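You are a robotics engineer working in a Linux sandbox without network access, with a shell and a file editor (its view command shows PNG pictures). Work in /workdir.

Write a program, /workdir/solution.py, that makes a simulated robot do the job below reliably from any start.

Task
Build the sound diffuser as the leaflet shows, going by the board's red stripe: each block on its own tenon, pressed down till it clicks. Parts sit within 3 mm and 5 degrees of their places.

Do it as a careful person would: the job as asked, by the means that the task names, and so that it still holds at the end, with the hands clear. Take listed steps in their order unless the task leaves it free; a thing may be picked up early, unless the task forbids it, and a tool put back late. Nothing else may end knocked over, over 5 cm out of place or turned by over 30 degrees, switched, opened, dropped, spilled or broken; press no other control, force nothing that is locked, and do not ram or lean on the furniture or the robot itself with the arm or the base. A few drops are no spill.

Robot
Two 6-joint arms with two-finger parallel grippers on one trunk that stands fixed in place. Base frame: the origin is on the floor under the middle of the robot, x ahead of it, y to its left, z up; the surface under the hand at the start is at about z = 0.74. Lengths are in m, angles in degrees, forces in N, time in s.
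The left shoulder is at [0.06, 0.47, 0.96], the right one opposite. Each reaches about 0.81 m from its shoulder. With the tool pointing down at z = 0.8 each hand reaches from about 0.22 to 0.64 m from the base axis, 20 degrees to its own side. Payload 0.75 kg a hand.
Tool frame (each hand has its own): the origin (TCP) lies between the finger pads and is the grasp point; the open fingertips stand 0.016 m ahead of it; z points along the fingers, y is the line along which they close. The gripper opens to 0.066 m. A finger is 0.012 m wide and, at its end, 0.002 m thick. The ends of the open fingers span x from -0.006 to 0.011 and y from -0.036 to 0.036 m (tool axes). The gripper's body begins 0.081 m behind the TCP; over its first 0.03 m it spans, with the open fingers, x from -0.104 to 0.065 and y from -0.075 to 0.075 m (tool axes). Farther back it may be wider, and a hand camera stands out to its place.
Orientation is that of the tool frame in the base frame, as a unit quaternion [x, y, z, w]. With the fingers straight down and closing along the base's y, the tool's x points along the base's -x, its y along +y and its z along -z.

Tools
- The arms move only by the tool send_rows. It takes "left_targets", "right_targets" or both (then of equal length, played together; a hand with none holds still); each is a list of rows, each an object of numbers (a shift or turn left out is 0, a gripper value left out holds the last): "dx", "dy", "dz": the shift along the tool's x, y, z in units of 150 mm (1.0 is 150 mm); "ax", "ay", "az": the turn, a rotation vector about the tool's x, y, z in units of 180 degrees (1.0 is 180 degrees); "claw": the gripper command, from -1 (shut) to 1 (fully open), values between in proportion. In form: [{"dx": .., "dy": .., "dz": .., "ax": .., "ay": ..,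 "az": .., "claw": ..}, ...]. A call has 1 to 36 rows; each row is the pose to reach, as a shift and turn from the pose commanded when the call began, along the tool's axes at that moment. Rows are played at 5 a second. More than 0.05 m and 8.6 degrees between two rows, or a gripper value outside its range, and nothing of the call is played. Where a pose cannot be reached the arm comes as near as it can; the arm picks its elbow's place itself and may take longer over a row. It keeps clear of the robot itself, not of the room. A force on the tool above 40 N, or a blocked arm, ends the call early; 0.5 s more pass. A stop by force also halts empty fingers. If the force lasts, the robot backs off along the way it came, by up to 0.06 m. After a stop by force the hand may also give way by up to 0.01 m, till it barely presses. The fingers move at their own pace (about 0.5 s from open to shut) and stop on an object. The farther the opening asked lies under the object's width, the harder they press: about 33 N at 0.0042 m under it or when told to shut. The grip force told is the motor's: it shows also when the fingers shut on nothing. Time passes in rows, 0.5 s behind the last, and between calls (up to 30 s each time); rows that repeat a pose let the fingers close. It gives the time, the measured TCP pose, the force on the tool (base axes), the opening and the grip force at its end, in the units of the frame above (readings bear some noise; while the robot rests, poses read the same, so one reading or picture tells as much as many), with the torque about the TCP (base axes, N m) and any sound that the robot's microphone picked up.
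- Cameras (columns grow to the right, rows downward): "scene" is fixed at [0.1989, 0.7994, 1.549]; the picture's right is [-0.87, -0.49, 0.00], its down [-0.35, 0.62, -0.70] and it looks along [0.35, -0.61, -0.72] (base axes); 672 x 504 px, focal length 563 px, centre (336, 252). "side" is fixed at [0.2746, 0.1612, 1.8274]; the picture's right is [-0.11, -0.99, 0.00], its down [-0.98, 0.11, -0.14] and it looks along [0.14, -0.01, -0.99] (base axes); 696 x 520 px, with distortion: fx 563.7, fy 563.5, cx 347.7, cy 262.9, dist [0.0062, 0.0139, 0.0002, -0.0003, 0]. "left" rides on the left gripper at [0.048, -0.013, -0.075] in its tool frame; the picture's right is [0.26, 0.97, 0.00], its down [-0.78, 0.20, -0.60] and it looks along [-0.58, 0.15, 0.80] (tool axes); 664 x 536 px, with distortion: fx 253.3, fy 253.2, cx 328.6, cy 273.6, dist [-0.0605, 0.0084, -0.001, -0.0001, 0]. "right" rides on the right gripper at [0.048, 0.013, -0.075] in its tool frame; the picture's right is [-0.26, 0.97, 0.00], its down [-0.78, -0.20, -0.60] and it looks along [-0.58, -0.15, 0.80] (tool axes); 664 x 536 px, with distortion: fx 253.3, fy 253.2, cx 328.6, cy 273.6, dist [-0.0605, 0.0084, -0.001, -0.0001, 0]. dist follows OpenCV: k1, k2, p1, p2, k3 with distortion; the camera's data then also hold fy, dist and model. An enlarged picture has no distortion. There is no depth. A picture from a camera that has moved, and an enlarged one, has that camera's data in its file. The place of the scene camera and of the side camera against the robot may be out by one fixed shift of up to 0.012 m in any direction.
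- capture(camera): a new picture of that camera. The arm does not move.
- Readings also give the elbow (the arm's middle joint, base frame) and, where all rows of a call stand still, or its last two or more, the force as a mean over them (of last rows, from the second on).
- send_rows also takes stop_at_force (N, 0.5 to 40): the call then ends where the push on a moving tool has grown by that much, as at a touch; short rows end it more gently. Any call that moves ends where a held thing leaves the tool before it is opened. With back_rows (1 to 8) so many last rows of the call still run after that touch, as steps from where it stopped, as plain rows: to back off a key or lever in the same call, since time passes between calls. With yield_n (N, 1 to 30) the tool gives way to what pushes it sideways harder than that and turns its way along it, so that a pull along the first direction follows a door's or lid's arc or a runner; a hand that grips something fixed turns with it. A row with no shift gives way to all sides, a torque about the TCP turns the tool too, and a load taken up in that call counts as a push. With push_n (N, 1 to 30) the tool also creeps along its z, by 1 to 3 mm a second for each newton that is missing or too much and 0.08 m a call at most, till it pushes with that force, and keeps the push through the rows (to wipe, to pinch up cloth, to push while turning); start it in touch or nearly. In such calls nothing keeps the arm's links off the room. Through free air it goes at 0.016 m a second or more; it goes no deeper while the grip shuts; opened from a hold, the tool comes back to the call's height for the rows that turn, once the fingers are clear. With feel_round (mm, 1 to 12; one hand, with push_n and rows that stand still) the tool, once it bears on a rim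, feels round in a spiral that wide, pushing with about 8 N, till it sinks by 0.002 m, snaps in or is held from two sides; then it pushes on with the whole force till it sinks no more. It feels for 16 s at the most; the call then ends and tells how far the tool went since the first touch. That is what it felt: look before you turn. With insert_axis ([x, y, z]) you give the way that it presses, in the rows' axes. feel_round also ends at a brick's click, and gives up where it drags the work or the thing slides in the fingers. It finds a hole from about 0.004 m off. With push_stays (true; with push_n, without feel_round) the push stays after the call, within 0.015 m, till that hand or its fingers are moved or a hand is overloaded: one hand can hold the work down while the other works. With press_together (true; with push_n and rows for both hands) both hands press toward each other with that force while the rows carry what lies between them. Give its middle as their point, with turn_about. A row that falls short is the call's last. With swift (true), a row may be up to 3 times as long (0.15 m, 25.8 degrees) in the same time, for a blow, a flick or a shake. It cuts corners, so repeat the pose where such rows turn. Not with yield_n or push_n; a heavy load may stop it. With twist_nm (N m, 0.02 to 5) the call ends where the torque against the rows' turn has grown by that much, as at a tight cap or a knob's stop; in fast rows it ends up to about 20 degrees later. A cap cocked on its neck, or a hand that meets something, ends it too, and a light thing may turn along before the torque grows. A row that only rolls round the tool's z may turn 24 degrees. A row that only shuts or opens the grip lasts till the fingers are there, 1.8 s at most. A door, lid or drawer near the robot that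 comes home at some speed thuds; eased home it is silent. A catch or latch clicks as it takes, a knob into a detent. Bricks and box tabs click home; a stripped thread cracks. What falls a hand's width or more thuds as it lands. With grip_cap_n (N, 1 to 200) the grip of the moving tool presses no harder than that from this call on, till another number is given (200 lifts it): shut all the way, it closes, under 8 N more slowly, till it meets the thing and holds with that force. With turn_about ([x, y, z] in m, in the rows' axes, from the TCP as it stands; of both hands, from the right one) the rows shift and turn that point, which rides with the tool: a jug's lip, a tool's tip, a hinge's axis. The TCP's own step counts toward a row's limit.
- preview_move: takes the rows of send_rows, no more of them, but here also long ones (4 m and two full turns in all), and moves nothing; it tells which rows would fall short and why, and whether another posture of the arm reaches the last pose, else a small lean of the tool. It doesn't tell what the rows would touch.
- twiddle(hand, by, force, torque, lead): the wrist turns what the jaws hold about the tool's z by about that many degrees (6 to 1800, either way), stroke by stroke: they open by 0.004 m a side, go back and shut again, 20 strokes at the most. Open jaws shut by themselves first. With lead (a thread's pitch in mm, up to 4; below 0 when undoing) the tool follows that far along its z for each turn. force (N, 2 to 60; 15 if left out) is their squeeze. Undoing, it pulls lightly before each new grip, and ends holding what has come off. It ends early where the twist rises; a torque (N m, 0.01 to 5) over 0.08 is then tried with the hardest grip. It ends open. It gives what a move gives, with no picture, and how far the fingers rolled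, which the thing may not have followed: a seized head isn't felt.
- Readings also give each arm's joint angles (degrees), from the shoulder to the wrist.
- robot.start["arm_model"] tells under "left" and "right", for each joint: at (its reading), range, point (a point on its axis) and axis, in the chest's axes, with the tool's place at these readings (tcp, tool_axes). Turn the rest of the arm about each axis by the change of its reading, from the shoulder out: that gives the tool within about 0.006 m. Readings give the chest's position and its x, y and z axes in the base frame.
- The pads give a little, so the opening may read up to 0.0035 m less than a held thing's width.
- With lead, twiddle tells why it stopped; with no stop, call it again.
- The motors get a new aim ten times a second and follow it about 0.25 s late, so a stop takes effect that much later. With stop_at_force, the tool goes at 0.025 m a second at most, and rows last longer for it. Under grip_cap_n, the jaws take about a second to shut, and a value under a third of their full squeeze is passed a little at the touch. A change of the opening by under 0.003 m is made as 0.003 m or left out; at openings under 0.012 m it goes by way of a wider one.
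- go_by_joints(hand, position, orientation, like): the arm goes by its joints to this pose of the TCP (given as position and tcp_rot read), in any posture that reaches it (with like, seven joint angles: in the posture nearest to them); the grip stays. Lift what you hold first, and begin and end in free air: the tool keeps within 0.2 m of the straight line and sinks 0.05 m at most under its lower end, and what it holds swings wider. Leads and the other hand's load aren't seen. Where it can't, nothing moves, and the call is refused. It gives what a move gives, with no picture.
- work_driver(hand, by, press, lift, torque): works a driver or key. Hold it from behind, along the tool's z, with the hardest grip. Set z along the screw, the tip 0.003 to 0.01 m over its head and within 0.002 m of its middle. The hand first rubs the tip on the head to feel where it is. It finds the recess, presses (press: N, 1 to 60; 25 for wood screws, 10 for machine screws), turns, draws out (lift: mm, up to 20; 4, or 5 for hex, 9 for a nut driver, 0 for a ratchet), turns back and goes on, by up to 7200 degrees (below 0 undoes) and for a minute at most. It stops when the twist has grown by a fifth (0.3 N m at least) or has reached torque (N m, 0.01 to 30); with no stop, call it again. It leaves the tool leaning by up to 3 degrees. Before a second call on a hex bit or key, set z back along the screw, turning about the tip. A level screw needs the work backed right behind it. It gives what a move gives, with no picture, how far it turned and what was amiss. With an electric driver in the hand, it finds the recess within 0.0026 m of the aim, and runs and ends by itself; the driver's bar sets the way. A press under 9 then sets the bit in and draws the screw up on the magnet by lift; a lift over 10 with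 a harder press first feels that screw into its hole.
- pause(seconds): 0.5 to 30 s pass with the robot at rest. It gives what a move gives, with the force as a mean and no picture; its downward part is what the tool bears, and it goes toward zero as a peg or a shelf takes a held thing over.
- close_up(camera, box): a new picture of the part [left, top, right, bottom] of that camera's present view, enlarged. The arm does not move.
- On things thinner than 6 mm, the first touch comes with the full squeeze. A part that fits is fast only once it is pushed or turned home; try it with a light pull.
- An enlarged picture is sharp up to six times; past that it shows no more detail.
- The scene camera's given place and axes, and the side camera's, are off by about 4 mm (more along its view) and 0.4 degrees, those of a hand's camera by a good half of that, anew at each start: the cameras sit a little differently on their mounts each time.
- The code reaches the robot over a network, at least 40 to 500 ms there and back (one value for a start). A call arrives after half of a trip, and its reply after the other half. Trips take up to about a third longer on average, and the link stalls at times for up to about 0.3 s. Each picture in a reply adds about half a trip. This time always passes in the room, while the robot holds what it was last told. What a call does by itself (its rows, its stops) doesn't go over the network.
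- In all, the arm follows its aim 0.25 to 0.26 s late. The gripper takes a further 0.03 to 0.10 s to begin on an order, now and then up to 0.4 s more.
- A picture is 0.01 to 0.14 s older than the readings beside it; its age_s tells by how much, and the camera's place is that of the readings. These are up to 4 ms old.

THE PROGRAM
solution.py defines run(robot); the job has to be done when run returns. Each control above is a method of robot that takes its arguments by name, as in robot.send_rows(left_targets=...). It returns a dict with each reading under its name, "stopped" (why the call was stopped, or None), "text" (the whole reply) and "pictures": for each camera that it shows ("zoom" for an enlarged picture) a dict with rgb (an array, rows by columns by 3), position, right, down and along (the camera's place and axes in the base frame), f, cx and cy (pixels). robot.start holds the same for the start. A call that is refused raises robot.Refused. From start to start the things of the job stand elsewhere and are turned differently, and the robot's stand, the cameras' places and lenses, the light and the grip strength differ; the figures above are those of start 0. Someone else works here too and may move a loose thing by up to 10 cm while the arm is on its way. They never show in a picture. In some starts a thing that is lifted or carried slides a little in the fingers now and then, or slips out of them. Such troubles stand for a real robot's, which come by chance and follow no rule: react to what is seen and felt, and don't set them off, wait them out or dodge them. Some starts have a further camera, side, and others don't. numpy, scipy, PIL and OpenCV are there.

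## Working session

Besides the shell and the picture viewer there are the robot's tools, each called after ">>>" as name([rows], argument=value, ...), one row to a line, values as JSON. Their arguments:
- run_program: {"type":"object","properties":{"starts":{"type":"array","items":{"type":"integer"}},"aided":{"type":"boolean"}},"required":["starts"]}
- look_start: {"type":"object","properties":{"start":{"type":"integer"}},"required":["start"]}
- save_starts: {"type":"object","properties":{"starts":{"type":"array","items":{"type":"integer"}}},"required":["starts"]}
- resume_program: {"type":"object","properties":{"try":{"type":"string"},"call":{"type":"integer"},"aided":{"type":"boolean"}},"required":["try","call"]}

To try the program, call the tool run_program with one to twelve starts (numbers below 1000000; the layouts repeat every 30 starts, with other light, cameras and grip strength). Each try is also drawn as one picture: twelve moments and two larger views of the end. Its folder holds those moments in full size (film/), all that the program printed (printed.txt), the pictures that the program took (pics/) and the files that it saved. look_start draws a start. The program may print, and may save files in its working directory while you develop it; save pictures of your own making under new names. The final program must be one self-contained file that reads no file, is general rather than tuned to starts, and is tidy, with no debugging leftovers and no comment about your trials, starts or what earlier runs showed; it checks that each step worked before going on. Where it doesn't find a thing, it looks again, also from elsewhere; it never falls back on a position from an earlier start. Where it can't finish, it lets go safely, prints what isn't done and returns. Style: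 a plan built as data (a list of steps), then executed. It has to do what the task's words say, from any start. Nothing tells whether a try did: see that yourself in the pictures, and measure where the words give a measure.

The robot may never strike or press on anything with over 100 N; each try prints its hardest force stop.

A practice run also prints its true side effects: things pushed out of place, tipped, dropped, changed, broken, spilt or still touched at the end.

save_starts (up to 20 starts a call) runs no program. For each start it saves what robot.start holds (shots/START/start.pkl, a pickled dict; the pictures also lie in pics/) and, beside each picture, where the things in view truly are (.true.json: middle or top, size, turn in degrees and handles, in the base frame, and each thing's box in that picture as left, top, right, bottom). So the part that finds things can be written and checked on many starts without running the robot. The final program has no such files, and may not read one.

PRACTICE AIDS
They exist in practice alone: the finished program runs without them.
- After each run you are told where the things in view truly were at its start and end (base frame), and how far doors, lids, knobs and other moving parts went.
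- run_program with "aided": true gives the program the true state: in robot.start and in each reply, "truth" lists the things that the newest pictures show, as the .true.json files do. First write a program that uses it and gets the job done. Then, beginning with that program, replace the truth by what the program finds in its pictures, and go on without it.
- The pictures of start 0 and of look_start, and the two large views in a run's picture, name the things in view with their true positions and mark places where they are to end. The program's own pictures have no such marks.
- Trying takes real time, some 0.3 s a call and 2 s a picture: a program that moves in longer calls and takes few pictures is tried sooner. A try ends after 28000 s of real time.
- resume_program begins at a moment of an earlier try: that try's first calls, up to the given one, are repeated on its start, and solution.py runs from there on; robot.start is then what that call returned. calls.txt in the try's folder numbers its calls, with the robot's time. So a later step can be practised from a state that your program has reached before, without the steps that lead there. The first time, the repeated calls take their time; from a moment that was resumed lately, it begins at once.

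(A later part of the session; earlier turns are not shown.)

```bash
cd /workdir && cat src/55_blocks.py src/60_ground.py src/65_planning.py
```

```text
# ---------------------------------------------------------------- finding blocks

LYING = rot_y(np.pi / 2)


def face_points(block, axis, sign, inset=4 * MM, count=5):
    """A grid of points on one of the block's faces."""
    half = block.box().half
    spans = [[sign * h] if i == axis else np.linspace(inset - h, h - inset, count) for i, h in enumerate(half)]
    return apply(block.pose, list(itertools.product(*spans)))


def top_points(block):
    axis = np.argmax(abs(block.pose[2, :3]))
    return face_points(block, axis, np.sign(block.pose[2, axis]))


def slid(image, dx, dy):
    return cv2.warpAffine(image, np.array([[1.0, 0, -dx], [0, 1.0, -dy]]), image.shape[::-1])


def block_candidates(view, centre, radius, floor):
    """(score, block) for rectangles of the right colour and size at the heights of the blocks' upper faces."""
    step = 2.5 * MM
    size = int(2 * radius / step)
    levels = [(height, [(kind, SIDE, np.eye(3))]) for kind, height in HEIGHTS.items()]
    levels.append((SIDE, [(kind, height, LYING) for kind, height in HEIGHTS.items()]))
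    found = []
    for rise, shapes in levels:
        best = {kind: np.zeros((2, size, size), np.float32) for kind, _, _ in shapes}
        for yaw in np.arange(0, 90, 6) * DEG:
            plane = frame(rot_z(yaw), (*centre[:2], floor + rise))
            tone = view.rectified(view.tone, plane, step, size)
            walls = []
            for dx, dy in ((1, 0), (0, 1)):
                change = cv2.blur(cv2.Sobel(tone, -1, dx, dy, ksize=1), (1 + 9 * dy, 1 + 9 * dx))
                power = cv2.transform(change * change, EDGE_WEIGHTS[None] ** 2)
                walls.append(cv2.log(power / (power + 0.22**2) + 0.03))
            for kind, length, posture in shapes:
                colour = view.rectified(view.likeness(kind), plane, step, size)
                for quarter in range(1 + (length != SIDE)):
                    x, y = np.roll([length, SIDE], quarter) / step / 2
                    fill = cv2.blur(colour, (int(2 * x) - 2, int(2 * y) - 2))
                    if fill.max() < 0.5:
                        continue
                    sides = slid(walls[0], x, 0) + slid(walls[0], -x, 0) + slid(walls[1], 0, y) + slid(walls[1], 0, -y)
                    score = cv2.exp(sides / 4) * ramp(fill, 0.35, 0.85)
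                    back = cv2.getRotationMatrix2D((size // 2, size // 2), -yaw / DEG, 1)
                    score = cv2.warpAffine(score, back, (size, size), flags=cv2.INTER_NEAREST)
                    better = score > best[kind][0]
                    best[kind][0][better], best[kind][1][better] = score[better], yaw + quarter * np.pi / 2
        for kind, _, posture in shapes:
            score, yaws = best[kind]
            for i, j in np.argwhere((score > 0.3) & (score == cv2.dilate(score, np.ones((7, 7))))):
                xy = centre[:2] + (np.array([j, i]) - size // 2) * step
                if np.all((xy > WORKSPACE[0]) & (xy < WORKSPACE[1])):
                    found.append((score[i, j], Block(kind, frame(rot_z(yaws[i, j]) @ posture, (*xy, floor + rise / 2)))))
    return sorted(found, key=lambda item: -item[0])


def top_rim(block):
    """Points on the upper face, less those where a socket may be."""
    return np.delete(top_points(block), [6, 7, 8, 11, 12, 13, 16, 17, 18], 0)


def colour_suits(view, block):
    """From 0 to 1: whether the upper face has the block's colour."""
    rim = top_rim(block)
    merit = ramp(sample(view.likeness(block.kind), view.pixels(rim)).mean(), 0.3, 0.75)
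    if block.kind == "cream":
        light, around = (sample(view.tone, view.pixels(rim + wider * (rim - rim.mean(0))))[:, 0] for wider in (0, 0.8))
        merit *= ramp(np.median(light - around), 0.05, 0.2)
    return merit


def shading_suits(view, block, others):
    """From 0 to 1: whether the upper face is evenly lit and the other faces suit it."""
    rim = top_rim(block)
    light = sample(view.tone, view.pixels(rim))[:, 0]
    plane = np.c_[rim[:, :2] - block.at[:2], np.ones(len(rim))]
    merit = ramp(np.std(light - 0.7 * plane @ np.linalg.lstsq(plane, light, rcond=None)[0]), 0.16, 0.06)
    flanks = []
    for axis, sign in itertools.product(range(3), (-1, 1)):
        face, normal = face_points(block, axis, sign), block.pose[:3, axis] * sign
        sight = view.eye - face.mean(0)
        if normal[2] < 0.7 and normal @ sight > 0.2 * norm(sight):
            flanks += list(face[view.sees(face) & ~hidden(view.eye, face, others, 2 * MM)])
    if len(flanks) > 8:
        pixels = view.pixels(np.array(flanks))
        colour = sample(view.likeness("wood" if block.kind == "cream" else block.kind), pixels).mean()
        shade = np.median(light) - np.median(sample(view.tone, pixels)[:, 0])
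        merit *= ramp(colour, -0.2, 0.5) * ramp(shade, -0.25, 0.15)
    return merit


def settle_ends(view, block, others=()):
    """Looks for the socket in the end that faces the camera, and turns the block's z to suit."""
    for sign in (-1, 1):
        sight = view.eye - apply(block.pose, (0, 0, sign * block.height / 2))
        middle, rim = face_points(block, 2, sign, 12 * MM), face_points(block, 2, sign, 4 * MM, 2)
        facing = sign * block.pose[:3, 2] @ sight / norm(sight)
        points = np.vstack([middle, rim])
        if facing < 0.35 or facing * view.f / norm(sight) < 400 or not view.sees(points).all() or hidden(view.eye, points, others).any():
            continue
        shade = np.median(sample(view.tone, view.pixels(rim))[:, 0]) - np.percentile(sample(view.tone, view.pixels(middle))[:, 0], 30)
        if shade > 0.22 or shade < 0.12:
            if (shade > 0.22) == (sign > 0):
                block.pose = block.pose @ frame(rot_y(np.pi))
            block.ends_known = True
        return


def overlap(one, other):
    """Whether two boxes take up much the same room."""
    inner = [np.vstack([apply(b.pose, CORNERS * (b.half - 6 * MM)), b.pose[:3, 3]]) for b in (one, other)]
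    return any(np.all(abs(apply(inv(b.pose), p)) < b.half, axis=1).any() for b, p in zip((other, one), inner))


def clash(view, one, other):
    """Whether the two cannot both be what the picture shows."""
    if norm(one.at - other.at) > 0.16:
        return False
    covered = max(hidden(view.eye, top_points(a), [b.box()]).mean() for a, b in ((one, other), (other, one)))
    return covered > 0.3 or overlap(one.box(), other.box())


def plain_to_see(view, block, others):
    top, sight = top_points(block), view.eye - block.at
    return view.sees(top).all() and sight[2] > 0.5 * norm(sight) and hidden(view.eye, top, others).mean() < 0.2


def nearest_turn(R, target):
    """R turned by quarters about its own axes to lie nearest the target."""
    relative = R.T @ target
    turns = Rotation.create_group("O").as_matrix()
    return R @ turns[np.argmax((turns * relative).sum((1, 2)))]


def at_rest(block, floor):
    """The block's pose, set flat on the floor if that is how it nearly lies."""
    R = block.pose[:3, :3]
    axis = np.argmax(abs(R[2]))
    up, rise = R[:, axis] * np.sign(R[2, axis]), block.box().half[axis]
    if up[2] < np.cos(6 * DEG) or abs(block.at[2] - rise - floor) > 8 * MM:
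        return block.pose
    return frame(rot(np.cross(up, (0, 0, 1))) @ R, (*block.at[:2], floor + rise))


def refit(view, block, others, ground):
    """The block as the picture shows it near where it is thought to be."""
    others = [box for box in others if norm(box.pose[:3, 3] - block.at) < 0.2]
    reach = np.clip(2.5 * MM * view.f / norm(view.eye - block.at), 3, 7)
    guess = at_rest(block, ground.floor_at(block.at))
    doubt = spread(4, 3, 3, 5) if guess is block.pose else spread(4, 1.5, 0.4, 5)
    found = fit(view, BLOCK_EDGES[block.kind], guess, doubt, others, reach=reach, faint=0.1)
    seen = block.placed(found.pose)
    seen.merit = ramp(found.support, 0.3, 0.8) * colour_suits(view, seen)
    return seen


def find_blocks(view, centre, radius, known, ground, floor=TABLE + 2 * MM):
    """The loose blocks that show within the radius; known are the boxes of things already accounted for."""
    rivals = []
    for score, block in block_candidates(view, centre, radius, floor):
        free = not any(overlap(block.box(), box) for box in known if norm(box.pose[:3, 3] - block.at) < 0.2)
        if free and plain_to_see(view, block, known) and colour_suits(view, block) * shading_suits(view, block, known) > 0.05:
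            rivals.append((score, block))
    chosen = []
    for _ in range(2):  # the second time round, the blocks first chosen may hide parts of others
        ranked = []
        for score, rough in rivals[:40]:
            others = [*known, *(b.box() for b in chosen if not clash(view, b, rough))]
            block = refit(view, rough, others, ground)
            block.merit *= np.sqrt(score) * shading_suits(view, block, others)
            ranked.append((block, score, rough))
        ranked.sort(key=lambda item: -item[0].merit)
        rivals, chosen = [(score, rough) for block, score, rough in ranked if block.merit > 0.08], []
        for block, _, _ in ranked:
            if block.merit > 0.4 and not any(clash(view, block, b) for b in chosen):
                chosen.append(block)
    return chosen


# ---------------------------------------------------------------- what stands in the way

AREA = np.array([[0.0, -0.7], [0.9, 1.0]])
GRAIN = 2.5 * MM
CLUTTER_TOP = TABLE + 0.1


def disc(radius):
    size = 2 * int(round(radius / GRAIN)) + 1
    return cv2.getStructuringElement(cv2.MORPH_ELLIPSE, (size, size))


def paint(image, box, value):
    corners = (box.corners()[:, :2] - AREA[0]) / GRAIN
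    cv2.fillConvexPoly(image, cv2.convexHull(np.round(corners[:, ::-1] * 8).astype(np.int32)), float(value), shift=3)


def looked_up(image, points):
    places = np.clip(np.round((points[..., :2] - AREA[0]) / GRAIN).astype(int), 0, np.subtract(image.shape, 1))
    return image[places[..., 0], places[..., 1]]


class Ground:
    """The table as the pictures so far show it: bare, covered by a tray, or by something unknown."""

    def __init__(self):
        self.grid = level_grid(TABLE, GRAIN, AREA)
        self.inside = np.all((self.grid[..., :2] > WORKSPACE[0]) & (self.grid[..., :2] < WORKSPACE[1]), axis=2)
        self.votes = np.zeros((3, *self.inside.shape), np.float32)  # all, for bare table, for wood
        self.heights = np.full(self.inside.shape, CLUTTER_TOP, np.float32)

    def note(self, view, boxes):
        """Takes in a picture; boxes are the known things, which hide the table behind them."""
        clear = view.clear.copy()
        for box in boxes:
            view.cover(clear, Box(box.pose, box.half + 4 * MM).corners(), 0, 3)
        pixels, sight = view.pixels(self.grid), view.eye - self.grid
        weight = sample(clear, pixels, 0) * ramp(sight[..., 2] / norm(sight), 0.45, 0.9) * self.inside
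        self.votes *= 1 - 0.6 * weight
        self.votes += weight * np.array([weight * 0 + 1, *(sample(view.likeness(name), pixels) for name in ("table", "wood"))])
        self.judge(boxes)

    def judge(self, boxes):
        seen = self.votes[0] > 0.05
        bare, wood = seen & (self.votes[1:] > 0.5 * self.votes[0])
        wood = cv2.morphologyEx(wood.astype(np.uint8), cv2.MORPH_OPEN, disc(3 * MM))
        trays, known = np.zeros_like(wood), np.zeros_like(wood)
        for outline in cv2.findContours(wood, cv2.RETR_EXTERNAL, cv2.CHAIN_APPROX_SIMPLE)[0]:
            if cv2.contourArea(outline) * GRAIN**2 > 0.08**2:
                cv2.fillConvexPoly(trays, cv2.convexHull(outline), 1)
        for box in boxes:
            paint(known, box, 1)
        explained = (trays | cv2.dilate(known, disc(40 * MM))) > 0
        unknown = cv2.morphologyEx((~bare & ~explained).astype(np.uint8), cv2.MORPH_OPEN, disc(22 * MM))
        clutter = cv2.morphologyEx(unknown & seen, cv2.MORPH_OPEN, disc(22 * MM))
        unknown |= cv2.dilate(clutter, disc(40 * MM)) & ~explained
        floors = cv2.erode(trays, disc(15 * MM))
        self.heights = np.select([unknown > 0, floors > 0, trays > 0], [CLUTTER_TOP, TRAY_FLOOR, TRAY_RIM], TABLE).astype(np.float32)

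    def floor_at(self, point):
        return TRAY_FLOOR if TABLE + MM < looked_up(self.heights, point) < TRAY_RIM + MM else TABLE


class Relief:
    """The height of everything on the table, for keeping the hands clear of it."""

    def __init__(self, ground, boxes):
        heights = ground.heights.copy()
        for box in sorted(boxes, key=lambda box: box.corners()[:, 2].max()):
            paint(heights, box, box.corners()[:, 2].max())
        self.widened = {0: np.maximum(heights, ground.heights)}

    def rise(self, points, margin):
        """How far each point must go up to clear everything that is within the margin sideways."""
        if margin not in self.widened:
            self.widened[margin] = cv2.dilate(self.widened[0], disc(margin))
        return looked_up(self.widened[margin], points) - points[..., 2]


# ---------------------------------------------------------------- planning grasps

PAD = np.array([3, 0, 8]) * MM  # the middle of the finger pads, in tool axes
TIP = np.array([4, 0, 16]) * MM  # the middle of the shut fingertips
QUARTERS = np.array([frame(rot_z(k * np.pi / 2)) for k in range(4)])
FITTING_LEAN = 21 * DEG  # the most that the tool leans while it fits a block
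EASY_REACH = 0.49  # from the left shoulder, for fitting
SIGHTING_REACH = 0.76  # from the right shoulder, for seeing the board well
CRAMPED = 9  # the cost of room from which a grasp is no longer planned


@dataclass
class Grasp:
    arm: Arm
    hold: np.ndarray  # the block's pose in tool axes once the fingers are shut
    skew: float = 0.0  # how far the shutting fingers turn the block about the vertical
    cost: float = 0.0

    @property
    def width(self):
        return SIDE * (np.cos(self.skew) + abs(np.sin(self.skew)))

    def tool_at(self, pose):
        return nudged(pose, np.r_[np.zeros(5), self.skew]) @ inv(self.hold)


def lean_of(M):
    return np.arccos(np.clip(-M[..., 2, 2], -1, 1))


def working_effort(arm, M, headroom=70 * MM):
    """The effort of working at a pose, which the hand comes down to from above."""
    return np.maximum(arm.links.effort(M), 0.5 * arm.links.effort(raised(M, headroom))) + (lean_of(M) / (25 * DEG)) ** 2


def elbow_room(relief, M, width):
    """The opening, and the cost of the room that is left round the hand, for a thing of this width at the pose."""
    body = apply(M, BODY_POINTS)
    if relief.rise(body, 7.5 * MM).max() < 0:
        crowding = CRAMPED * ramp(relief.rise(body, 15 * MM).max(), -24 * MM, -5 * MM) ** 2
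        for play, margin, dip, cost in ((15, 12.5, 0, 0), (11, 10, 1, 0.3), (8, 7.5, 1, 0.8), (6, 5, 1, 2), (5, 2.5, 1, 4), (4, 0, 1, 8), (3, 0, 4, CRAMPED)):
            opening = min(width + 2 * play * MM, FULL_OPENING)
            if relief.rise(apply(M, finger_points(opening)), margin * MM).max() < dip * MM:
                return opening, cost + crowding
    return None, np.inf


def holds_on(block, leans, shallower=0.0):
    """The block's poses in tool axes for grasps from above on two opposite flanks."""
    holds, half = [], block.box().half
    for y in (*np.eye(3)[:2], *-np.eye(3)[:2]):
        x = np.cross(block.pose[2, :3], y)
        if norm(x) < 0.8:
            continue
        R = np.stack([x / norm(x), y, np.cross(x / norm(x), y)], 1)
        top = 1 / np.max(abs(R[:, 2]) / half)
        on_end = abs(R[2, 2]) > 0.7
        anchor = -R[:, 2] * (top - min((7 if on_end else 12) * MM, 2 * top - 19 * MM) + shallower)
        for along, lean in itertools.product([0] if on_end else [0, half[2] - 12 * MM], leans):
            S = R @ rot_y(-lean)
            holds.append(inv(frame(S, anchor + (0, 0, along) - S @ PAD)))
    return np.array(holds).reshape(-1, 4, 4)


def grasps_on(block, arm, relief, most_lean):
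    """The grasps that the arm can reach and has room for, the best first."""
    leans = np.arange(-60, 61, 5) * DEG
    if abs(block.pose[2, 2]) > 0.95:
        manners = [(skew * DEG, 0, 0.5 * bool(skew) + (skew / 20) ** 2) for skew in range(-30, 31, 10)]
    else:
        manners = [(0, 0, 0), (0, 5 * MM, 1.5)]
    grasps = []
    for skew, shallower, cost in manners:
        holds = holds_on(block, leans[abs(leans) < most_lean], shallower)
        poses = nudged(block.pose, np.r_[np.zeros(5), skew]) @ np.linalg.inv(holds)
        grasps += [Grasp(arm, hold, skew, cost + effort) for hold, effort in zip(holds, working_effort(arm, poses)) if effort < np.inf]
    roomy = []
    for grasp in sorted(grasps, key=lambda grasp: grasp.cost):
        cost = elbow_room(relief, grasp.tool_at(block.pose), grasp.width)[1]
        if cost < CRAMPED:
            grasp.cost += cost
            roomy.append(grasp)
        if len(roomy) == 40:
            break
    return sorted(roomy, key=lambda grasp: grasp.cost)


def edges_round(board, cell):
    """The heights of all that a block's foot might land on as it comes down on the cell, the highest first."""
    around = {c: HEIGHTS[board.pattern[c]] for c in board.filled if np.abs(np.subtract(c, cell)).max() == 1}
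    beside = [height for c, height in around.items() if c[0] == cell[0] or c[1] == cell[1]]
    return sorted({TENON_HEIGHT, max(around.values(), default=TENON_HEIGHT), *beside}, reverse=True)


def plan_fitting(arm, hold, board, cell, relief):
    """(cost, quarter turn, opening to let go with) for setting a block that is held like this on the cell.

    It favours poses in which the camera sees the block's flank, and much of the board beside it.
    """
    seat, eye = board.seat(cell), arm.mount[:3, 3]
    flank = abs(apply(inv(hold), eye)[:2]).max() - SIDE / 2
    blindness = (seat.height / (50 * MM) * max(25 * MM - flank, 0) / (8 * MM)) ** 2
    poses = seat.pose @ QUARTERS @ inv(hold)
    marks = np.array([part.pose[:3, 3] for part in board.parts()])
    options = [(np.inf, None, None)]
    for M, quarter, effort in zip(poses, QUARTERS, working_effort(arm, poses, edges_round(board, cell)[0] + 25 * MM)):
        if effort < np.inf:
            x, y, z = (apply(inv(raised(M, 20 * MM)), marks) - eye).T
            aside = abs(y + eye[1]) > SIDE
            landmarks = np.sum((x < z * np.tan(10 * DEG)) & (x > -z * np.tan(np.where(aside, 25, 10) * DEG)))
            opening, cost = elbow_room(relief, M, SIDE)
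            options.append((effort + 0.3 * cost + blindness + 4 / (1 + landmarks), quarter, opening))
    return min(options, key=lambda option: option[0])


def free_spots(relief, margin):
    """Points on the bare table with nothing within the margin."""
    spots = level_grid(TABLE, 20 * MM).reshape(-1, 3)
    return spots[relief.rise(spots, margin) < MM]


def next_grasp_effort(block, poses, arms):
    """For a block put down in each of the poses, the effort of the grasp that would come next."""
    sample_block = block.placed(poses[0])
    if sample_block.upright:
        holds, arms = holds_on(sample_block, np.arange(0, FITTING_LEAN, 5 * DEG)), [arms["left"]]
    else:
        holds, arms = holds_on(sample_block, np.array([-45, 45]) * DEG), arms.values()
        holds = holds[holds[:, 2, 2] < 0]
    tools = poses[:, None] @ np.linalg.inv(holds)
    return np.min([working_effort(arm, tools).min(1) for arm in arms], axis=0)


def put_downs(block, grasps, face, arms, relief):
    """Yields (grasp, pose) for putting the block on the bare table on this face, the best first."""
    grasps = [grasp for grasp in grasps if grasp.hold[2, :3] @ face > np.cos(62 * DEG)][:12]
    if not grasps:
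        return
    across = np.roll(abs(face), 1)
    flat, rise = np.array([across, np.cross(-face, across), -face]), abs(face) @ block.box().half
    size = norm(block.box().half * (1 - abs(face)))
    for margin in (size + 40 * MM, size + 25 * MM, size + 10 * MM):
        spots = free_spots(relief, margin)
        spots = spots[np.argsort(norm(spots - block.at))]
        yaws = np.arange(0, 360, 15) * DEG
        poses = np.array([frame(rot_z(yaw) @ flat, spot + (0, 0, rise)) for spot in spots[:240] for yaw in yaws])
        if len(poses) == 0:
            continue
        onward = next_grasp_effort(block, poses, arms) + 5 * norm(poses[:, :3, 3] - block.at)
        costs = np.array([grasp.cost + working_effort(grasp.arm, poses @ inv(grasp.hold), 40 * MM) + onward for grasp in grasps])
        for index in np.argsort(costs, axis=None)[:600]:
            i, j = np.unravel_index(index, costs.shape)
            if costs[i, j] < np.inf and elbow_room(relief, poses[j] @ inv(grasps[i].hold), SIDE)[1] < 3:
                yield grasps[i], poses[j]


SOCKET_DOWN = [np.array([0.0, 0, -1])]
FLANK_DOWN = [*np.eye(3)[:2], *-np.eye(3)[:2]]


def plan_move(block, arms, relief, grasps=None, faces=SOCKET_DOWN + FLANK_DOWN):
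    """(grasp, pose) that brings the block nearer to standing upright where the left arm can take it, or None."""
    if grasps is None:
        grasps = [grasp for arm in arms.values() for grasp in grasps_on(block, arm, relief, 61 * DEG)]
    grasps = sorted(grasps, key=lambda grasp: grasp.cost)
    for face in sorted(faces, key=lambda face: (face[2], block.pose[2, :3] @ face)):
        if face[2] and not (block.ends_known or block.upright):
            continue
        for grasp, pose in itertools.islice(put_downs(block, grasps, face, arms, relief), 0, 60, 6):
            there = block.placed(pose)
            if there.upright and grasps_on(there, arms["left"], relief, FITTING_LEAN):
                return grasp, pose
            if not there.upright and plan_move(Block(block.kind, pose, True), arms, relief, faces=SOCKET_DOWN):
                return grasp, pose
    return None


def plan_drag(board, arms, relief):
    """The shift along the table that brings the board within the left arm's easy reach and the right one's sight."""
    outline = np.array([(-1, -1, -1), (1, -1, -1), (1, 1, -1), (-1, 1, -1)]) * board.slab().half
    outline = apply(board.slab().pose, np.linspace(outline, np.roll(outline, -1, 0), 12).reshape(-1, 3)) + (0, 0, 3 * MM)
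    cells = apply(board.pose, [board.spot(cell) for cell in board.pattern if cell not in board.filled])
    shifts = level_grid(0, 10 * MM, np.array([[-0.3, -0.2], [0.1, 0.2]])).reshape(-1, 3)
    swept = outline + shifts[:, None, None] * np.linspace(0, 1, 13)[:, None, None]
    rubbing = np.clip(relief.rise(swept, 0) / (10 * MM), 0, 3).sum(2)
    crowding = (relief.rise(swept[:, -1], 12.5 * MM) > 0).sum(1)
    stretch = norm((cells + shifts[:, None] - arms["left"].links.shoulder)[..., :2]).max(1) - EASY_REACH
    distance = norm((board.pose[:3, 3] + shifts - arms["right"].links.shoulder)[:, :2]) - SIGHTING_REACH
    excess = np.maximum([stretch / (10 * MM), distance / (15 * MM) * (not board.filled)], 0)
    costs = (excess**2).sum(0) + 3 * np.maximum(rubbing - rubbing[:, :1], 0).sum(1) + 4 * crowding + 3 * norm(shifts)
    gain = costs[np.argmin(norm(shifts))] - costs.min()
    return shifts[np.argmin(costs)] if gain > (25 if board.filled else 4) else None
```

```bash
cd /workdir && cat src/70_bench.py
```

```text
# ---------------------------------------------------------------- looking and moving about

LOOKOUTS = [np.array([x, y, TABLE + 30 * MM]) for y in (0.58, 0.33, 0.08, -0.17) for x in (0.30, 0.47, 0.62)]


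def upper_hull(values):
    """The indices at which a string drawn tight over the values touches them."""
    hull = []
    for i, value in enumerate(values):
        while len(hull) > 1 and (values[hull[-1]] - values[hull[-2]]) * (i - hull[-2]) <= (value - values[hull[-2]]) * (hull[-1] - hull[-2]) + 1e-9:
            hull.pop()
        hull.append(i)
    return hull


class Bench:
    """What the robot knows of the table, with the looks and moves that all steps share."""

    def __init__(self, robot):
        self.robot = robot
        self.arms = {side: Arm(robot, side) for side in ("left", "right")}
        self.calibrated, self.parked = [], []
        self.ground, self.blocks = Ground(), []
        self.pattern = self.board = None

    def boxes(self, *but):
        """All known things but these blocks, cells or the whole board."""
        boxes = [block.box() for block in self.blocks if block not in but]
        if self.board and self.board not in but:
            boxes += [self.board.slab(), *(self.board.part(cell) for cell in self.board.pattern if cell not in but)]
        return boxes

    def relief(self, *but):
        return Relief(self.ground, self.boxes(*but))

    def travel(self, arm, goal):
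        """Takes the hand to the goal, over whatever stands on the way."""
        for other in self.arms.values():
            if other is not arm:
                self.park(other)
        if arm in self.parked:
            self.parked.remove(arm)
        self.cross(arm, goal)

    def cross(self, arm, goal):
        way = np.array([arm.pose, *(arm.links.pose(q + arm.offsets) for q in arm.route([goal], 10 * MM))])
        points = apply_each(way, hand_points(arm.width, arm.held))
        rise = np.maximum(self.relief().rise(points, 17.5 * MM).max(1) + 20 * MM, 0)
        if rise[0] > 8 * MM:
            arm.move(raised(way[0], rise[0]), stride=25 * MM)
        arm.move(*(raised(way[i], rise[i]) for i in upper_hull(rise)[1:]))
        if rise[-1] > 3 * MM:
            arm.move(goal, stride=20 * MM)

    def park(self, arm):
        if arm not in self.parked:
            self.cross(arm, tool_down(arm.links.shoulder + (0.24, 0, 0.04), 0))
            self.parked.append(arm)

    def above(self, arm, M, least, margin=10 * MM):
        """The pose raised by at least so much, and as far as the hand needs to be clear of everything."""
        rise = self.relief().rise(apply(M, hand_points(arm.opening, arm.held)), margin).max()
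        return raised(M, max(least, rise + 10 * MM))

    def look(self, arm):
        picture = self.robot.capture(camera=arm.side)["pictures"][arm.side]
        arm.sharpen(camera_pose(picture) @ inv(arm.mount_as_told), 0.15 * DEG)
        fingers = [apply(arm.pose, finger_corners(arm.width, sign)) for sign in (-1, 1)]
        view = View(picture, arm.pose @ arm.mount, fingers, arm.table_tones)
        arm.table_tones.append(view.table)
        return view

    def look_at(self, arm, point, distance, turn=0.0, least_lean=0.0):
        """A picture of the point from the arm's camera, or None where the arm cannot get one."""
        M = arm.outlook(point, distance, turn, least_lean)
        if M is None:
            return None
        if arm.opening < FULL_OPENING and not arm.held:
            self.travel(arm, self.above(arm, arm.pose, 0))
            arm.grip(FULL_OPENING)
        self.travel(arm, self.above(arm, M, 0, 17.5 * MM))
        return self.look(arm)

    def nearest_arms(self, point):
        return sorted(self.calibrated, key=lambda arm: norm(point - arm.links.shoulder))

    def follow_board(self, view, others=(), wide=False):
        """The board as the picture shows it near where it was, or None; wide searches the whole table."""
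        others = [*others, *self.boxes(self.board)]
        reach = np.clip(3 * MM * view.f / (view.eye[2] - BOARD_TOP), 3, 6)
        guesses = [search_board(view, self.board)[0]] if wide else []
        guesses += [nudged(self.board.pose, np.r_[x, y, 0, 0, 0, 0] * 4 * MM) for x in (0, -1, 1) for y in (0, -1, 1)]
        best = None
        for guess in guesses:
            found = fit_board(view, self.board, guess, spread(4, 2, 0.7, 1.5), others, reach)
            if found.seen > 150 and found.support > (best.support if best else 0.45):
                best = found
            if best and best.support > 0.7:
                break
        if best:
            self.board.pose = level(best.pose, BOARD_TOP)
        return best

    def note_blocks(self, view, centre, radius):
        """Brings the list of loose blocks, and the map of the table, up to date from a picture."""
        doubted = []
        for block in sorted(self.blocks, key=lambda block: norm(block.at - view.eye)):
            others = self.boxes(block, *doubted)
            if norm((block.at - centre)[:2]) < radius and plain_to_see(view, block, others):
                seen = refit(view, block, others, self.ground)
                block.merit = (block.merit + seen.merit) / 2
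                if seen.merit > 0.4:
                    block.pose = seen.pose
                else:
                    doubted.append(block)
        for new in find_blocks(view, centre, radius, self.boxes(*doubted), self.ground):
            rivals = [old for old in doubted if clash(view, old, new)]
            self.blocks = [block for block in self.blocks if block not in rivals] + [new]
            for old in rivals:
                doubted.remove(old)
                R = nearest_turn(new.pose[:3, :3], old.pose[:3, :3])
                if old.kind == new.kind and abs(R[:, 2] @ new.pose[:3, 2]) > 0.9 and norm(old.at - new.at) < 15 * MM:
                    old.pose, old.merit, self.blocks[-1] = frame(R, new.at), new.merit, old
        self.blocks = [block for block in self.blocks if block not in doubted or block.merit > 0.3]
        for block in self.blocks:
            if block not in doubted and not block.ends_known and norm((block.at - centre)[:2]) < radius:
                settle_ends(view, block, self.boxes(block))
            block.pose = at_rest(block, self.ground.floor_at(block.at))
        self.ground.note(view, self.boxes())

    def survey(self, point, distance=0.3, turn=0.0):
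        for arm in self.nearest_arms(point):
            view = self.look_at(arm, point, distance, turn)
            if view:
                return self.note_blocks(view, point, 0.24)

    def missing(self):
        """The kinds of which fewer loose blocks are known than the board still needs."""
        needed = [kind for cell, kind in self.board.pattern.items() if cell not in self.board.filled]
        return [kind for kind in HEIGHTS if sum(block.kind == kind for block in self.blocks) < needed.count(kind)]

    def take_stock(self, near):
        """Looks round, first near the point, till every block that is still needed is accounted for."""
        near = np.array([*np.clip(near[:2], *WORKSPACE), TABLE + 30 * MM])
        points = [near, *sorted(LOOKOUTS, key=lambda point: norm(point - near))]
        for turn, point in itertools.product((0, 90 * DEG), points):
            self.survey(point, turn=turn)
            if not self.missing():
                return
```

```bash
cd /workdir && cat src/80_job.py
```

```text
# ---------------------------------------------------------------- the steps of the job

CALIBRATION_VIEWS = [(0.28, 0, 10), (0.24, 75, 0), (0.24, -75, 0), (0.2, 0, 25), (0.3, 135, 0), (0.3, -135, 0), (0.36, 100, 0), (0.36, -100, 0)]
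FEELING_ROUND = np.array([(0, 0), (0, 0), (1.5, 0), (-1.5, 0), (0, 1.5), (0, -1.5), (3, 0), (-3, 0)]) * MM  # along the tool's x and y


class Job(Bench):
    def views_of_table(self, least_lean=0.0):
        """Yields pictures from the scene camera, then from the hands at one lookout after another."""
        yield View(self.robot.capture(camera="scene")["pictures"]["scene"])
        for point in sorted(LOOKOUTS, key=lambda point: norm(point - (0.6, 0.2, TABLE))):
            view = self.look_at(self.arms["left" if point[1] > 0 else "right"], point, 0.33, 0, least_lean)
            if view:
                yield view

    def study_leaflet(self):
        for view in self.views_of_table(15 * DEG):
            self.pattern = read_leaflet(view)
            if self.pattern:
                return
        raise Trouble("the leaflet's view from above cannot be read")

    def find_board(self):
        """Finds the board whose tenons and stripe lie as the leaflet shows."""
        board = self.board or Board(None, self.pattern)
        for view in self.views_of_table():
            pose, score = search_board(view, board)
            if score > 0.42:
                board.pose, self.board = pose, board
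                return
        raise Trouble("the board is nowhere to be seen")

    def calibrate_arms(self, *sides):
        """Learns where the arms truly are from their views of the board, and starts the map of the table anew."""
        sights, misfit = [], np.inf
        self.ground, self.blocks = Ground(), []
        for arm in (self.arms[side] for side in sides):
            own = 0
            for distance, turn, lean in CALIBRATION_VIEWS:
                view = self.look_at(arm, self.board.pose[:3, 3], distance, turn * DEG, lean * DEG) if own < 4 else None
                if view and view.eye[2] - BOARD_TOP > 0.65 * norm(view.eye - self.board.pose[:3, 3]):
                    found = fit_board(view, self.board, search_board(view, self.board)[0], spread(10, 10, 4, 4), reach=5)
                    if found.support > 0.5:
                        own += 1
                        sights.append((arm, arm.q, view.pose, found))
                        self.board.pose, misfit = calibrate(sights, level(found.pose, BOARD_TOP))
            if own < 2 or misfit > 2.5:
                raise Trouble(f"the {arm.side} camera's views of the board do not agree")
        self.calibrated = [self.arms[side] for side in sides]

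    def survey_round_board(self):
        x, y, _ = self.board.pose[:3, 3]
        for aside, ahead in ((0.13, x), (0.13, 0.31), (-0.13, 0.31), (-0.13, x - 0.05)):
            self.survey(np.array([ahead, y + aside, TABLE + 30 * MM]))

    def survey_table(self):
        for point in LOOKOUTS:
            self.survey(point)
        if self.missing():
            self.take_stock(self.board.pose[:3, 3])

    def check_board(self):
        """Looks at the whole board, wherever it has got to."""
        arm = self.arms["left"]
        for turn in (0, 75 * DEG, -75 * DEG):
            view = self.look_at(arm, apply(self.board.pose, (0, 0, 0.03)), 0.3, turn)
            if view and self.follow_board(view, wide=True):
                return self.note_blocks(view, self.board.pose[:3, 3], 0.24)
            self.find_board()
        raise Trouble("the board cannot be made out")

    def draw_board(self):
        """Slides the board, by a tenon or a fitted block, into the left arm's easy reach."""
        arm, board = self.arms["left"], self.board
        for _ in range(3):
            self.check_board()
            shift = plan_drag(board, self.arms, self.relief(board))
            if shift is None:
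                return
            cell, hold, opening = self.plan_pull(arm, shift)
            self.travel(arm, self.above(arm, board.pose @ hold, 50 * MM))
            arm.grip(opening)
            for height in (25 * MM, 18 * MM):
                found = self.follow_board(self.look(arm))
                if not found:
                    raise Trouble("the board is not where it was")
                arm.move(self.above(arm, found.pose @ hold, height, 5 * MM))
            arm.move(found.pose @ hold, stride=10 * MM, free=False)
            arm.grip(0)
            if abs(arm.width - 2 * board.part(cell).half[0]) > 4 * MM:
                raise Trouble("the fingers missed the board")
            gripped = inv(arm.pose) @ board.pose
            try:
                arm.move(frame(p=shift) @ found.pose @ hold, stride=12 * MM, free=False)
            finally:
                board.pose = level(arm.pose @ gripped, BOARD_TOP)
            arm.move(arm.pose, free=False)
            arm.grip(opening)
            arm.move(self.above(arm, arm.pose, 40 * MM))
        self.check_board()

    def plan_pull(self, arm, shift):
        """(cell, tool pose in the board's axes, opening) for pulling the board along the shift."""
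        board, options = self.board, []
        for cell in board.pattern:
            part, relief = board.part(cell), self.relief(cell)
            anchor = board.spot(cell, 2 * part.half[2] - (7 if cell in board.filled else -0.5) * MM)
            ahead, aside = board.pose[:3, :3] @ anchor @ np.array([shift, np.cross(shift, (0, 0, 1))]).T / norm(shift)
            for quarter, lean in itertools.product(QUARTERS, np.arange(0, 31, 10) * DEG):
                R = quarter[:3, :3] @ rot_y(np.pi - lean)
                M = board.pose @ frame(R, anchor - R @ PAD)
                effort = working_effort(arm, M) + working_effort(arm, frame(p=shift) @ M)
                if effort < np.inf:
                    opening, cost = elbow_room(relief, M, 2 * part.half[0])
                    options.append((effort + cost + 40 * abs(aside) - 20 * ahead, cell, inv(board.pose) @ M, opening))
        if not options or min(option[0] for option in options) == np.inf:
            raise Trouble("there is nothing on the board that the hand can pull it by")
        return min(options, key=lambda option: option[0])[1:]

    def pick(self, block, grasp):
        """Takes the block up. Returns False, with nothing touched, if the grasp no longer suits how things lie."""
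        arm, planned = grasp.arm, block.pose
        self.travel(arm, self.above(arm, grasp.tool_at(planned), 70 * MM))
        arm.grip(FULL_OPENING)
        view = self.look(arm)
        self.note_blocks(view, block.at, 0.15)
        for height in (28 * MM, None):
            seen = refit(view, block, self.boxes(block), self.ground)
            if block not in self.blocks or seen.merit < 0.3:
                self.blocks = [other for other in self.blocks if other is not block]
                raise Trouble(f"the {block.kind} block is not where it was")
            block.pose = at_rest(seen, self.ground.floor_at(seen.at))
            opening, _ = elbow_room(self.relief(block), grasp.tool_at(block.pose), grasp.width)
            if not opening or norm(gap(block.pose, planned) / spread(12, 12, 10, 10)) > 1:
                return False
            goal = grasp.tool_at(seen.pose)
            if height:
                arm.move(self.above(arm, goal, height), stride=25 * MM)
                view = self.look(arm)
        arm.grip(opening)
        if norm(gap(goal, arm.pose)[:2]) > (opening - grasp.width) / 4:
            arm.move(self.above(arm, goal, 20 * MM, 0))
        arm.move(goal, stride=12 * MM, free=False)
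        if arm.pose[2, 3] - goal[2, 3] > 2.5 * MM:
            arm.move(goal, free=False)
        if arm.pose[2, 3] - goal[2, 3] > 6 * MM:
            raise Trouble(f"the fingers did not get down round the {block.kind} block")
        middle = apply(inv(arm.pose), seen.at) * (1, 0, 1)
        arm.grip(0)
        if abs(arm.width - SIDE) > 3.5 * MM:
            arm.grip(opening)
            raise Trouble(f"the fingers did not close on the {block.kind} block's flanks")
        self.blocks.remove(block)
        arm.held = Block(block.kind, frame(grasp.hold[:3, :3], middle), block.ends_known, merit=0.0)
        arm.move(self.above(arm, arm.pose, 40 * MM, 5 * MM), stride=15 * MM, free=False)
        return True

    def gauge(self, arm, view):
        """Measures how the block sits in the fingers, and returns its box in the base frame.

        The pose that was measured before is kept unless another one suits the picture clearly better.
        """
        if arm.width < SIDE - 6 * MM:
            raise Trouble(f"the {arm.held.kind} block has slipped out of the fingers")
        held, edges, view = arm.held, BLOCK_EDGES[arm.held.kind], view.between_fingers(arm.mount)
        others = [Box(inv(arm.pose) @ box.pose, box.half) for box in self.boxes() if norm(box.pose[:3, 3] - arm.pose[:3, 3]) < 0.15]
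        as_before = fit(view, edges, held.pose, spread(0.3, 0.3, 0.2, 0.2), others, reach=2, faint=0.1).support if held.merit else 0
        doubt = np.array([3 * MM, 1 * MM, 3 * MM, 0.7 * DEG, 2 * DEG, 0.7 * DEG])
        best = None
        for x, z, turn in itertools.product((0, -4 * MM, 4 * MM), (0, 4 * MM, 8 * MM), (0, -7 * DEG, 7 * DEG)):
            found = fit(view, edges, nudged(held.pose, np.array([x, 0, z, 0, turn, 0])), doubt, others, reach=6, faint=0.1)
            if best is None or found.support > best.support + 0.03:
                best = found
            if max(best.support, as_before) > min(0.8, (held.merit or 1) - 0.1):
                break
        if max(best.support, as_before) < 0.35:
            raise Trouble(f"the {held.kind} block cannot be made out in the fingers")
        if best.support > as_before + 0.1:
            held.pose, held.merit = best.pose, best.support
        return held.placed(arm.pose @ held.pose).box()

    def let_go(self, arm, opening, pose):
        arm.grip(opening)
        block, arm.held = arm.held.placed(pose), None
        return block

    def put_down(self, arm, pose):
        self.travel(arm, raised(pose @ inv(arm.held.pose), 25 * MM))
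        self.gauge(arm, self.look(arm))
        goal = pose @ inv(arm.held.pose)
        opening, _ = elbow_room(self.relief(), goal, SIDE)
        if not opening or arm.links.effort(goal) == np.inf:
            raise Trouble(f"the {arm.held.kind} block has shifted in the fingers")
        arm.move(raised(goal, 10 * MM))
        arm.move(raised(goal, -4 * MM), stride=5 * MM, free=False)
        if arm.pose[2, 3] - goal[2, 3] > 7 * MM:
            raise Trouble(f"the {arm.held.kind} block came down on something")
        self.blocks.append(self.let_go(arm, opening, pose))
        arm.move(self.above(arm, goal, 30 * MM), stride=15 * MM, free=False)

    def peer_at_ends(self, block):
        """Looks at a lying block from the side, for the end that has the socket."""
        for sign, turn in itertools.product((1, -1), (0, 90 * DEG, -90 * DEG)):
            for arm in self.nearest_arms(block.at):
                axis = block.pose[:3, 2] * (1, 1, 0)
                point = block.at + 0.11 * sign * axis * np.sign(axis @ (arm.links.shoulder - block.at))
                M = arm.outlook(point, 0.19, wrap(bearing(axis) + np.pi / 2 - arm.heading(point), np.pi) + turn)
                if M is not None and lean_of(M) < 30 * DEG and block in self.blocks and not block.ends_known:
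                    self.travel(arm, self.above(arm, M, 0))
                    self.note_blocks(self.look(arm), block.at, 0.1)

    def best_grasp(self, blocks, cell):
        """(cost, block, grasp) for taking one of the blocks straight to the cell."""
        arm, options = self.arms["left"], [(np.inf, None, None)]
        for block in (block for block in blocks if block.upright):
            relief = self.relief(block, cell)
            for grasp in grasps_on(block, arm, relief, FITTING_LEAN)[:8]:
                cost = grasp.cost + plan_fitting(arm, grasp.hold, self.board, cell, relief)[0] + 2 * (block.at[0] - 0.6)
                options.append((cost, block, grasp))
        return min(options, key=lambda option: option[0])

    def fetch(self, cell):
        """Ends with a block for the cell held upright in the left hand."""
        kind = self.board.pattern[cell]
        for patience in range(5, 21, 2):
            blocks = [block for block in self.blocks if block.kind == kind]
            if not blocks:
                raise Trouble(f"no {kind} block is in sight")
            cost, block, grasp = self.best_grasp(blocks, cell)
            if cost > patience and self.bring_nearer(blocks):
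                continue
            if cost < np.inf:
                if self.pick(block, grasp):
                    return
            elif not self.make_room(blocks):
                break
        raise Trouble(f"no {kind} block can be brought within reach")

    def bring_nearer(self, blocks):
        """Ferries, turns or stands up one of the blocks, if there is a way to."""
        for block in sorted(blocks, key=lambda block: block.at[0]):
            if not block.ends_known and abs(block.pose[2, 2]) < 0.7:
                self.peer_at_ends(block)
            move = plan_move(block, self.arms, self.relief(block)) if block in self.blocks else None
            if move:
                if self.pick(block, move[0]):
                    self.put_down(move[0].arm, move[1])
                return True
        return False

    def make_room(self, blocks):
        """Takes away a block that stands close to one of these."""
        others = [other for other in self.blocks if other not in blocks]
        pairs = sorted(itertools.product(others, blocks), key=lambda pair: norm(pair[0].at - pair[1].at))
        return any(self.bring_nearer([other]) for other, block in pairs if norm(other.at - block.at) < 0.12)

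    def sight_seat(self, arm, cell, quarter):
        """From one picture: the tool's pose with the block seated, and the nudge that its foot needs to get there."""
        view = self.look(arm)
        found = self.follow_board(view, [self.gauge(arm, view)])
        if not found:
            raise Trouble("the board is not where it was")
        seat = found.pose @ inv(self.board.pose) @ self.board.seat(cell).pose @ quarter
        foot = frame(p=(0, 0, -arm.held.height / 2))
        return seat @ inv(arm.held.pose), gap(seat @ foot, arm.pose @ arm.held.pose @ foot)

    def line_up(self, arm, cell, quarter, height, free):
        """Brings the block's foot to about this height over its seat; returns the tool's pose at the seat."""
        for _ in range(5):
            goal, miss = self.sight_seat(arm, cell, quarter)
            if norm(miss[:2]) < 3 * MM and norm(miss[3:]) < 2 * DEG and -miss[2] < height + 11 * MM:
                return goal
            arm.move(raised(goal, height), stride=10 * MM, free=free)
        raise Trouble("the block cannot be lined up with its tenon")

    def sinks(self, arm, goal, edge):
        """Lowers the block's foot past the edge, helping it down a chamfer, and tells whether it went by."""
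        arm.move(raised(goal, edge - 5 * MM), stride=3 * MM, free=False)
        heights = [np.inf, np.inf, arm.pose[2, 3] - goal[2, 3]]
        while edge - 3.5 * MM < heights[-1] < heights[-3] - 0.4 * MM:
            arm.bear_down(9)
            heights.append(arm.pose[2, 3] - goal[2, 3])
        return heights[-1] < edge - 3.5 * MM

    def pass_edge(self, arm, cell, quarter, edge, free):
        """Takes the block down past an edge of this height, feeling round for the way if it lands on it."""
        trim = np.zeros(3)
        for x, y in FEELING_ROUND:
            goal = self.line_up(arm, cell, quarter, edge + 10 * MM, free)
            target = nudged(goal, np.r_[goal[:2, :2] @ (x, y), np.zeros(4)])
            arm.move(raised(frame(p=trim) @ target, edge + 4 * MM), stride=4 * MM, free=free)
            trim[:2] += 0.4 * gap(target, arm.pose)[:2]
            if self.sinks(arm, frame(p=trim) @ target, edge):
                return goal
            arm.move(raised(goal, edge + 12 * MM), stride=10 * MM, free=False)
        raise Trouble("the block does not go down into its place")

    def seat_block(self, cell):
        """Lowers the held block between its neighbours onto the cell's tenon and lets go."""
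        arm, edges = self.arms["left"], edges_round(self.board, cell)
        _, quarter, opening = plan_fitting(arm, arm.held.pose, self.board, cell, self.relief(cell))
        if quarter is None:
            raise Trouble("the cell is out of reach with this grasp")
        self.travel(arm, raised(self.board.seat(cell).pose @ quarter @ inv(arm.held.pose), edges[0] + 22 * MM))
        arm.clicked = False
        for edge in edges:
            goal = self.pass_edge(arm, cell, quarter, edge, edge == edges[0])
        arm.move(goal, stride=3 * MM, free=False)
        _, miss = self.sight_seat(arm, cell, quarter)
        if -miss[2] > 5.5 * MM or norm(miss[:2]) > 4 * MM:
            raise Trouble("the block has not gone onto its tenon")
        self.let_go(arm, min(opening, SIDE + 16 * MM), goal @ arm.held.pose)
        self.board.filled.add(cell)
        arm.move(raised(goal, 30 * MM), stride=12 * MM, free=False)

    def press_home(self, cell):
        """Presses the seated block straight down with the shut fingertips till it clicks."""
        arm, block = self.arms["left"], self.board.seat(cell)
        top = apply(block.pose, (0, 0, block.height / 2 + MM))
        touch = tool_down(top, bearing(-arm.pose[:3, 0])) @ frame(p=-TIP)
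        if arm.links.effort(raised(touch, 20 * MM)) == np.inf:
            raise Trouble("the cell is too far off to be pressed")
        if norm(gap(touch, arm.pose)[:2]) > 20 * MM:
            self.travel(arm, raised(touch, 25 * MM))
        arm.move(raised(touch, 12 * MM))
        arm.grip(0)
        if arm.width > 5 * MM:
            raise Trouble("the fingers closed on the block instead of over it")
        arm.move(raised(touch, -3 * MM), stride=6 * MM, free=False)
        for force in range(8, 25, 4):
            arm.bear_down(force)
            if arm.clicked or arm.force[2] > 31:
                break
        arm.move(raised(touch, 30 * MM), stride=20 * MM, free=False)
        arm.grip(FULL_OPENING)
        if not arm.clicked:
            raise Trouble("the block did not click")

    def fit_block(self, cell):
        if cell not in self.board.filled:
            self.fetch(cell)
            self.seat_block(cell)
        self.press_home(cell)

    def inspect(self):
        """Checks that each cell shows the top of a block of its colour, at that block's height."""
        unchecked = set(self.board.pattern)
        for turn in (0, 90 * DEG, -90 * DEG):
            view = self.look_at(self.arms["left"], apply(self.board.pose, (0, 0, 0.04)), 0.28, turn)
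            if view and self.follow_board(view, wide=True):
                for cell in list(unchecked):
                    top = top_points(self.board.seat(cell))
                    top = top[view.sees(top) & ~hidden(view.eye, top, self.boxes(cell), -0.5 * MM)]
                    if len(top) > 4 and sample(view.likeness(self.board.pattern[cell]), view.pixels(top)).mean() > 0.35:
                        unchecked.remove(cell)
            if not unchecked:
                return
        raise Trouble(f"the cells {sorted(unchecked)} do not look as the leaflet shows")

    def free_hands(self):
        """Lifts the hands off whatever they touch and puts down what they hold."""
        for arm in (arm for arm in self.arms.values() if arm not in self.parked):
            if arm.held and arm.width < SIDE - 6 * MM:
                arm.held = None
            if not arm.held and arm.opening < arm.width - 5 * MM:
                arm.grip(min(arm.width + 12 * MM, FULL_OPENING))
            arm.move(self.above(arm, arm.pose, 30 * MM), stride=15 * MM, free=False)
            if arm.held:
                self.gauge(arm, self.look(arm))
                block = arm.held.placed(arm.pose @ arm.held.pose)
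                move = plan_move(block, self.arms, self.relief(), [Grasp(arm, arm.held.pose)])
                if not move:
                    raise Trouble("there is no room to put the block down")
                self.put_down(arm, move[1])

    def recover(self):
        """Frees the hands after a trouble and looks at what has changed."""
        places = [arm.pose[:3, 3] for arm in self.arms.values() if arm not in self.parked]
        self.free_hands()
        if self.calibrated:
            self.check_board()
            if len(self.calibrated) == len(self.arms) and places:
                self.take_stock(places[0])
            if self.board.filled != set(self.board.pattern):
                self.draw_board()

    def rest(self):
        for arm in self.arms.values():
            self.park(arm)


# ---------------------------------------------------------------- the plan

PREPARATION = [
    ("read the leaflet", Job.study_leaflet),
    ("find the board", Job.find_board),
    ("calibrate the left arm", Job.calibrate_arms, "left"),
    ("look round the board", Job.survey_round_board),
    ("draw the board into reach", Job.draw_board),
    ("calibrate both arms", Job.calibrate_arms, "left", "right"),
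    ("find the blocks", Job.survey_table),
]
CLOSING = [("put down what is held", Job.free_hands), ("take the hands clear", Job.rest)]


def assembly(pattern):
    """One step for each block, lowest kind first, as the leaflet orders them."""
    cells = [cell for kind in HEIGHTS for cell in CELLS if pattern.get(cell) == kind]
    steps = [(f"fit the {pattern[c]} block in row {c[0] + 1}, column {c[1] + 1}", Job.fit_block, c) for c in cells]
    return steps + [("check the finished diffuser", Job.inspect)]


def execute(job, plan, attempts=6):
    """Carries out the steps in order and returns those that are not done."""
    for index, (name, step, *arguments) in enumerate(plan):
        for attempt in range(attempts):
            try:
                if attempt:
                    job.recover()
                step(job, *arguments)
                break
            except (Trouble, job.robot.Refused) as trouble:
                print(f"{name}: {trouble}")
        else:
            return plan[index:]
    return []


def run(robot):
    job = Job(robot)
    undone = execute(job, PREPARATION) or execute(job, assembly(job.pattern))
    undone += execute(job, CLOSING)
    print("Not done: " + "; ".join(step[0] for step in undone) if undone else "All blocks are fitted and have clicked.")
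```

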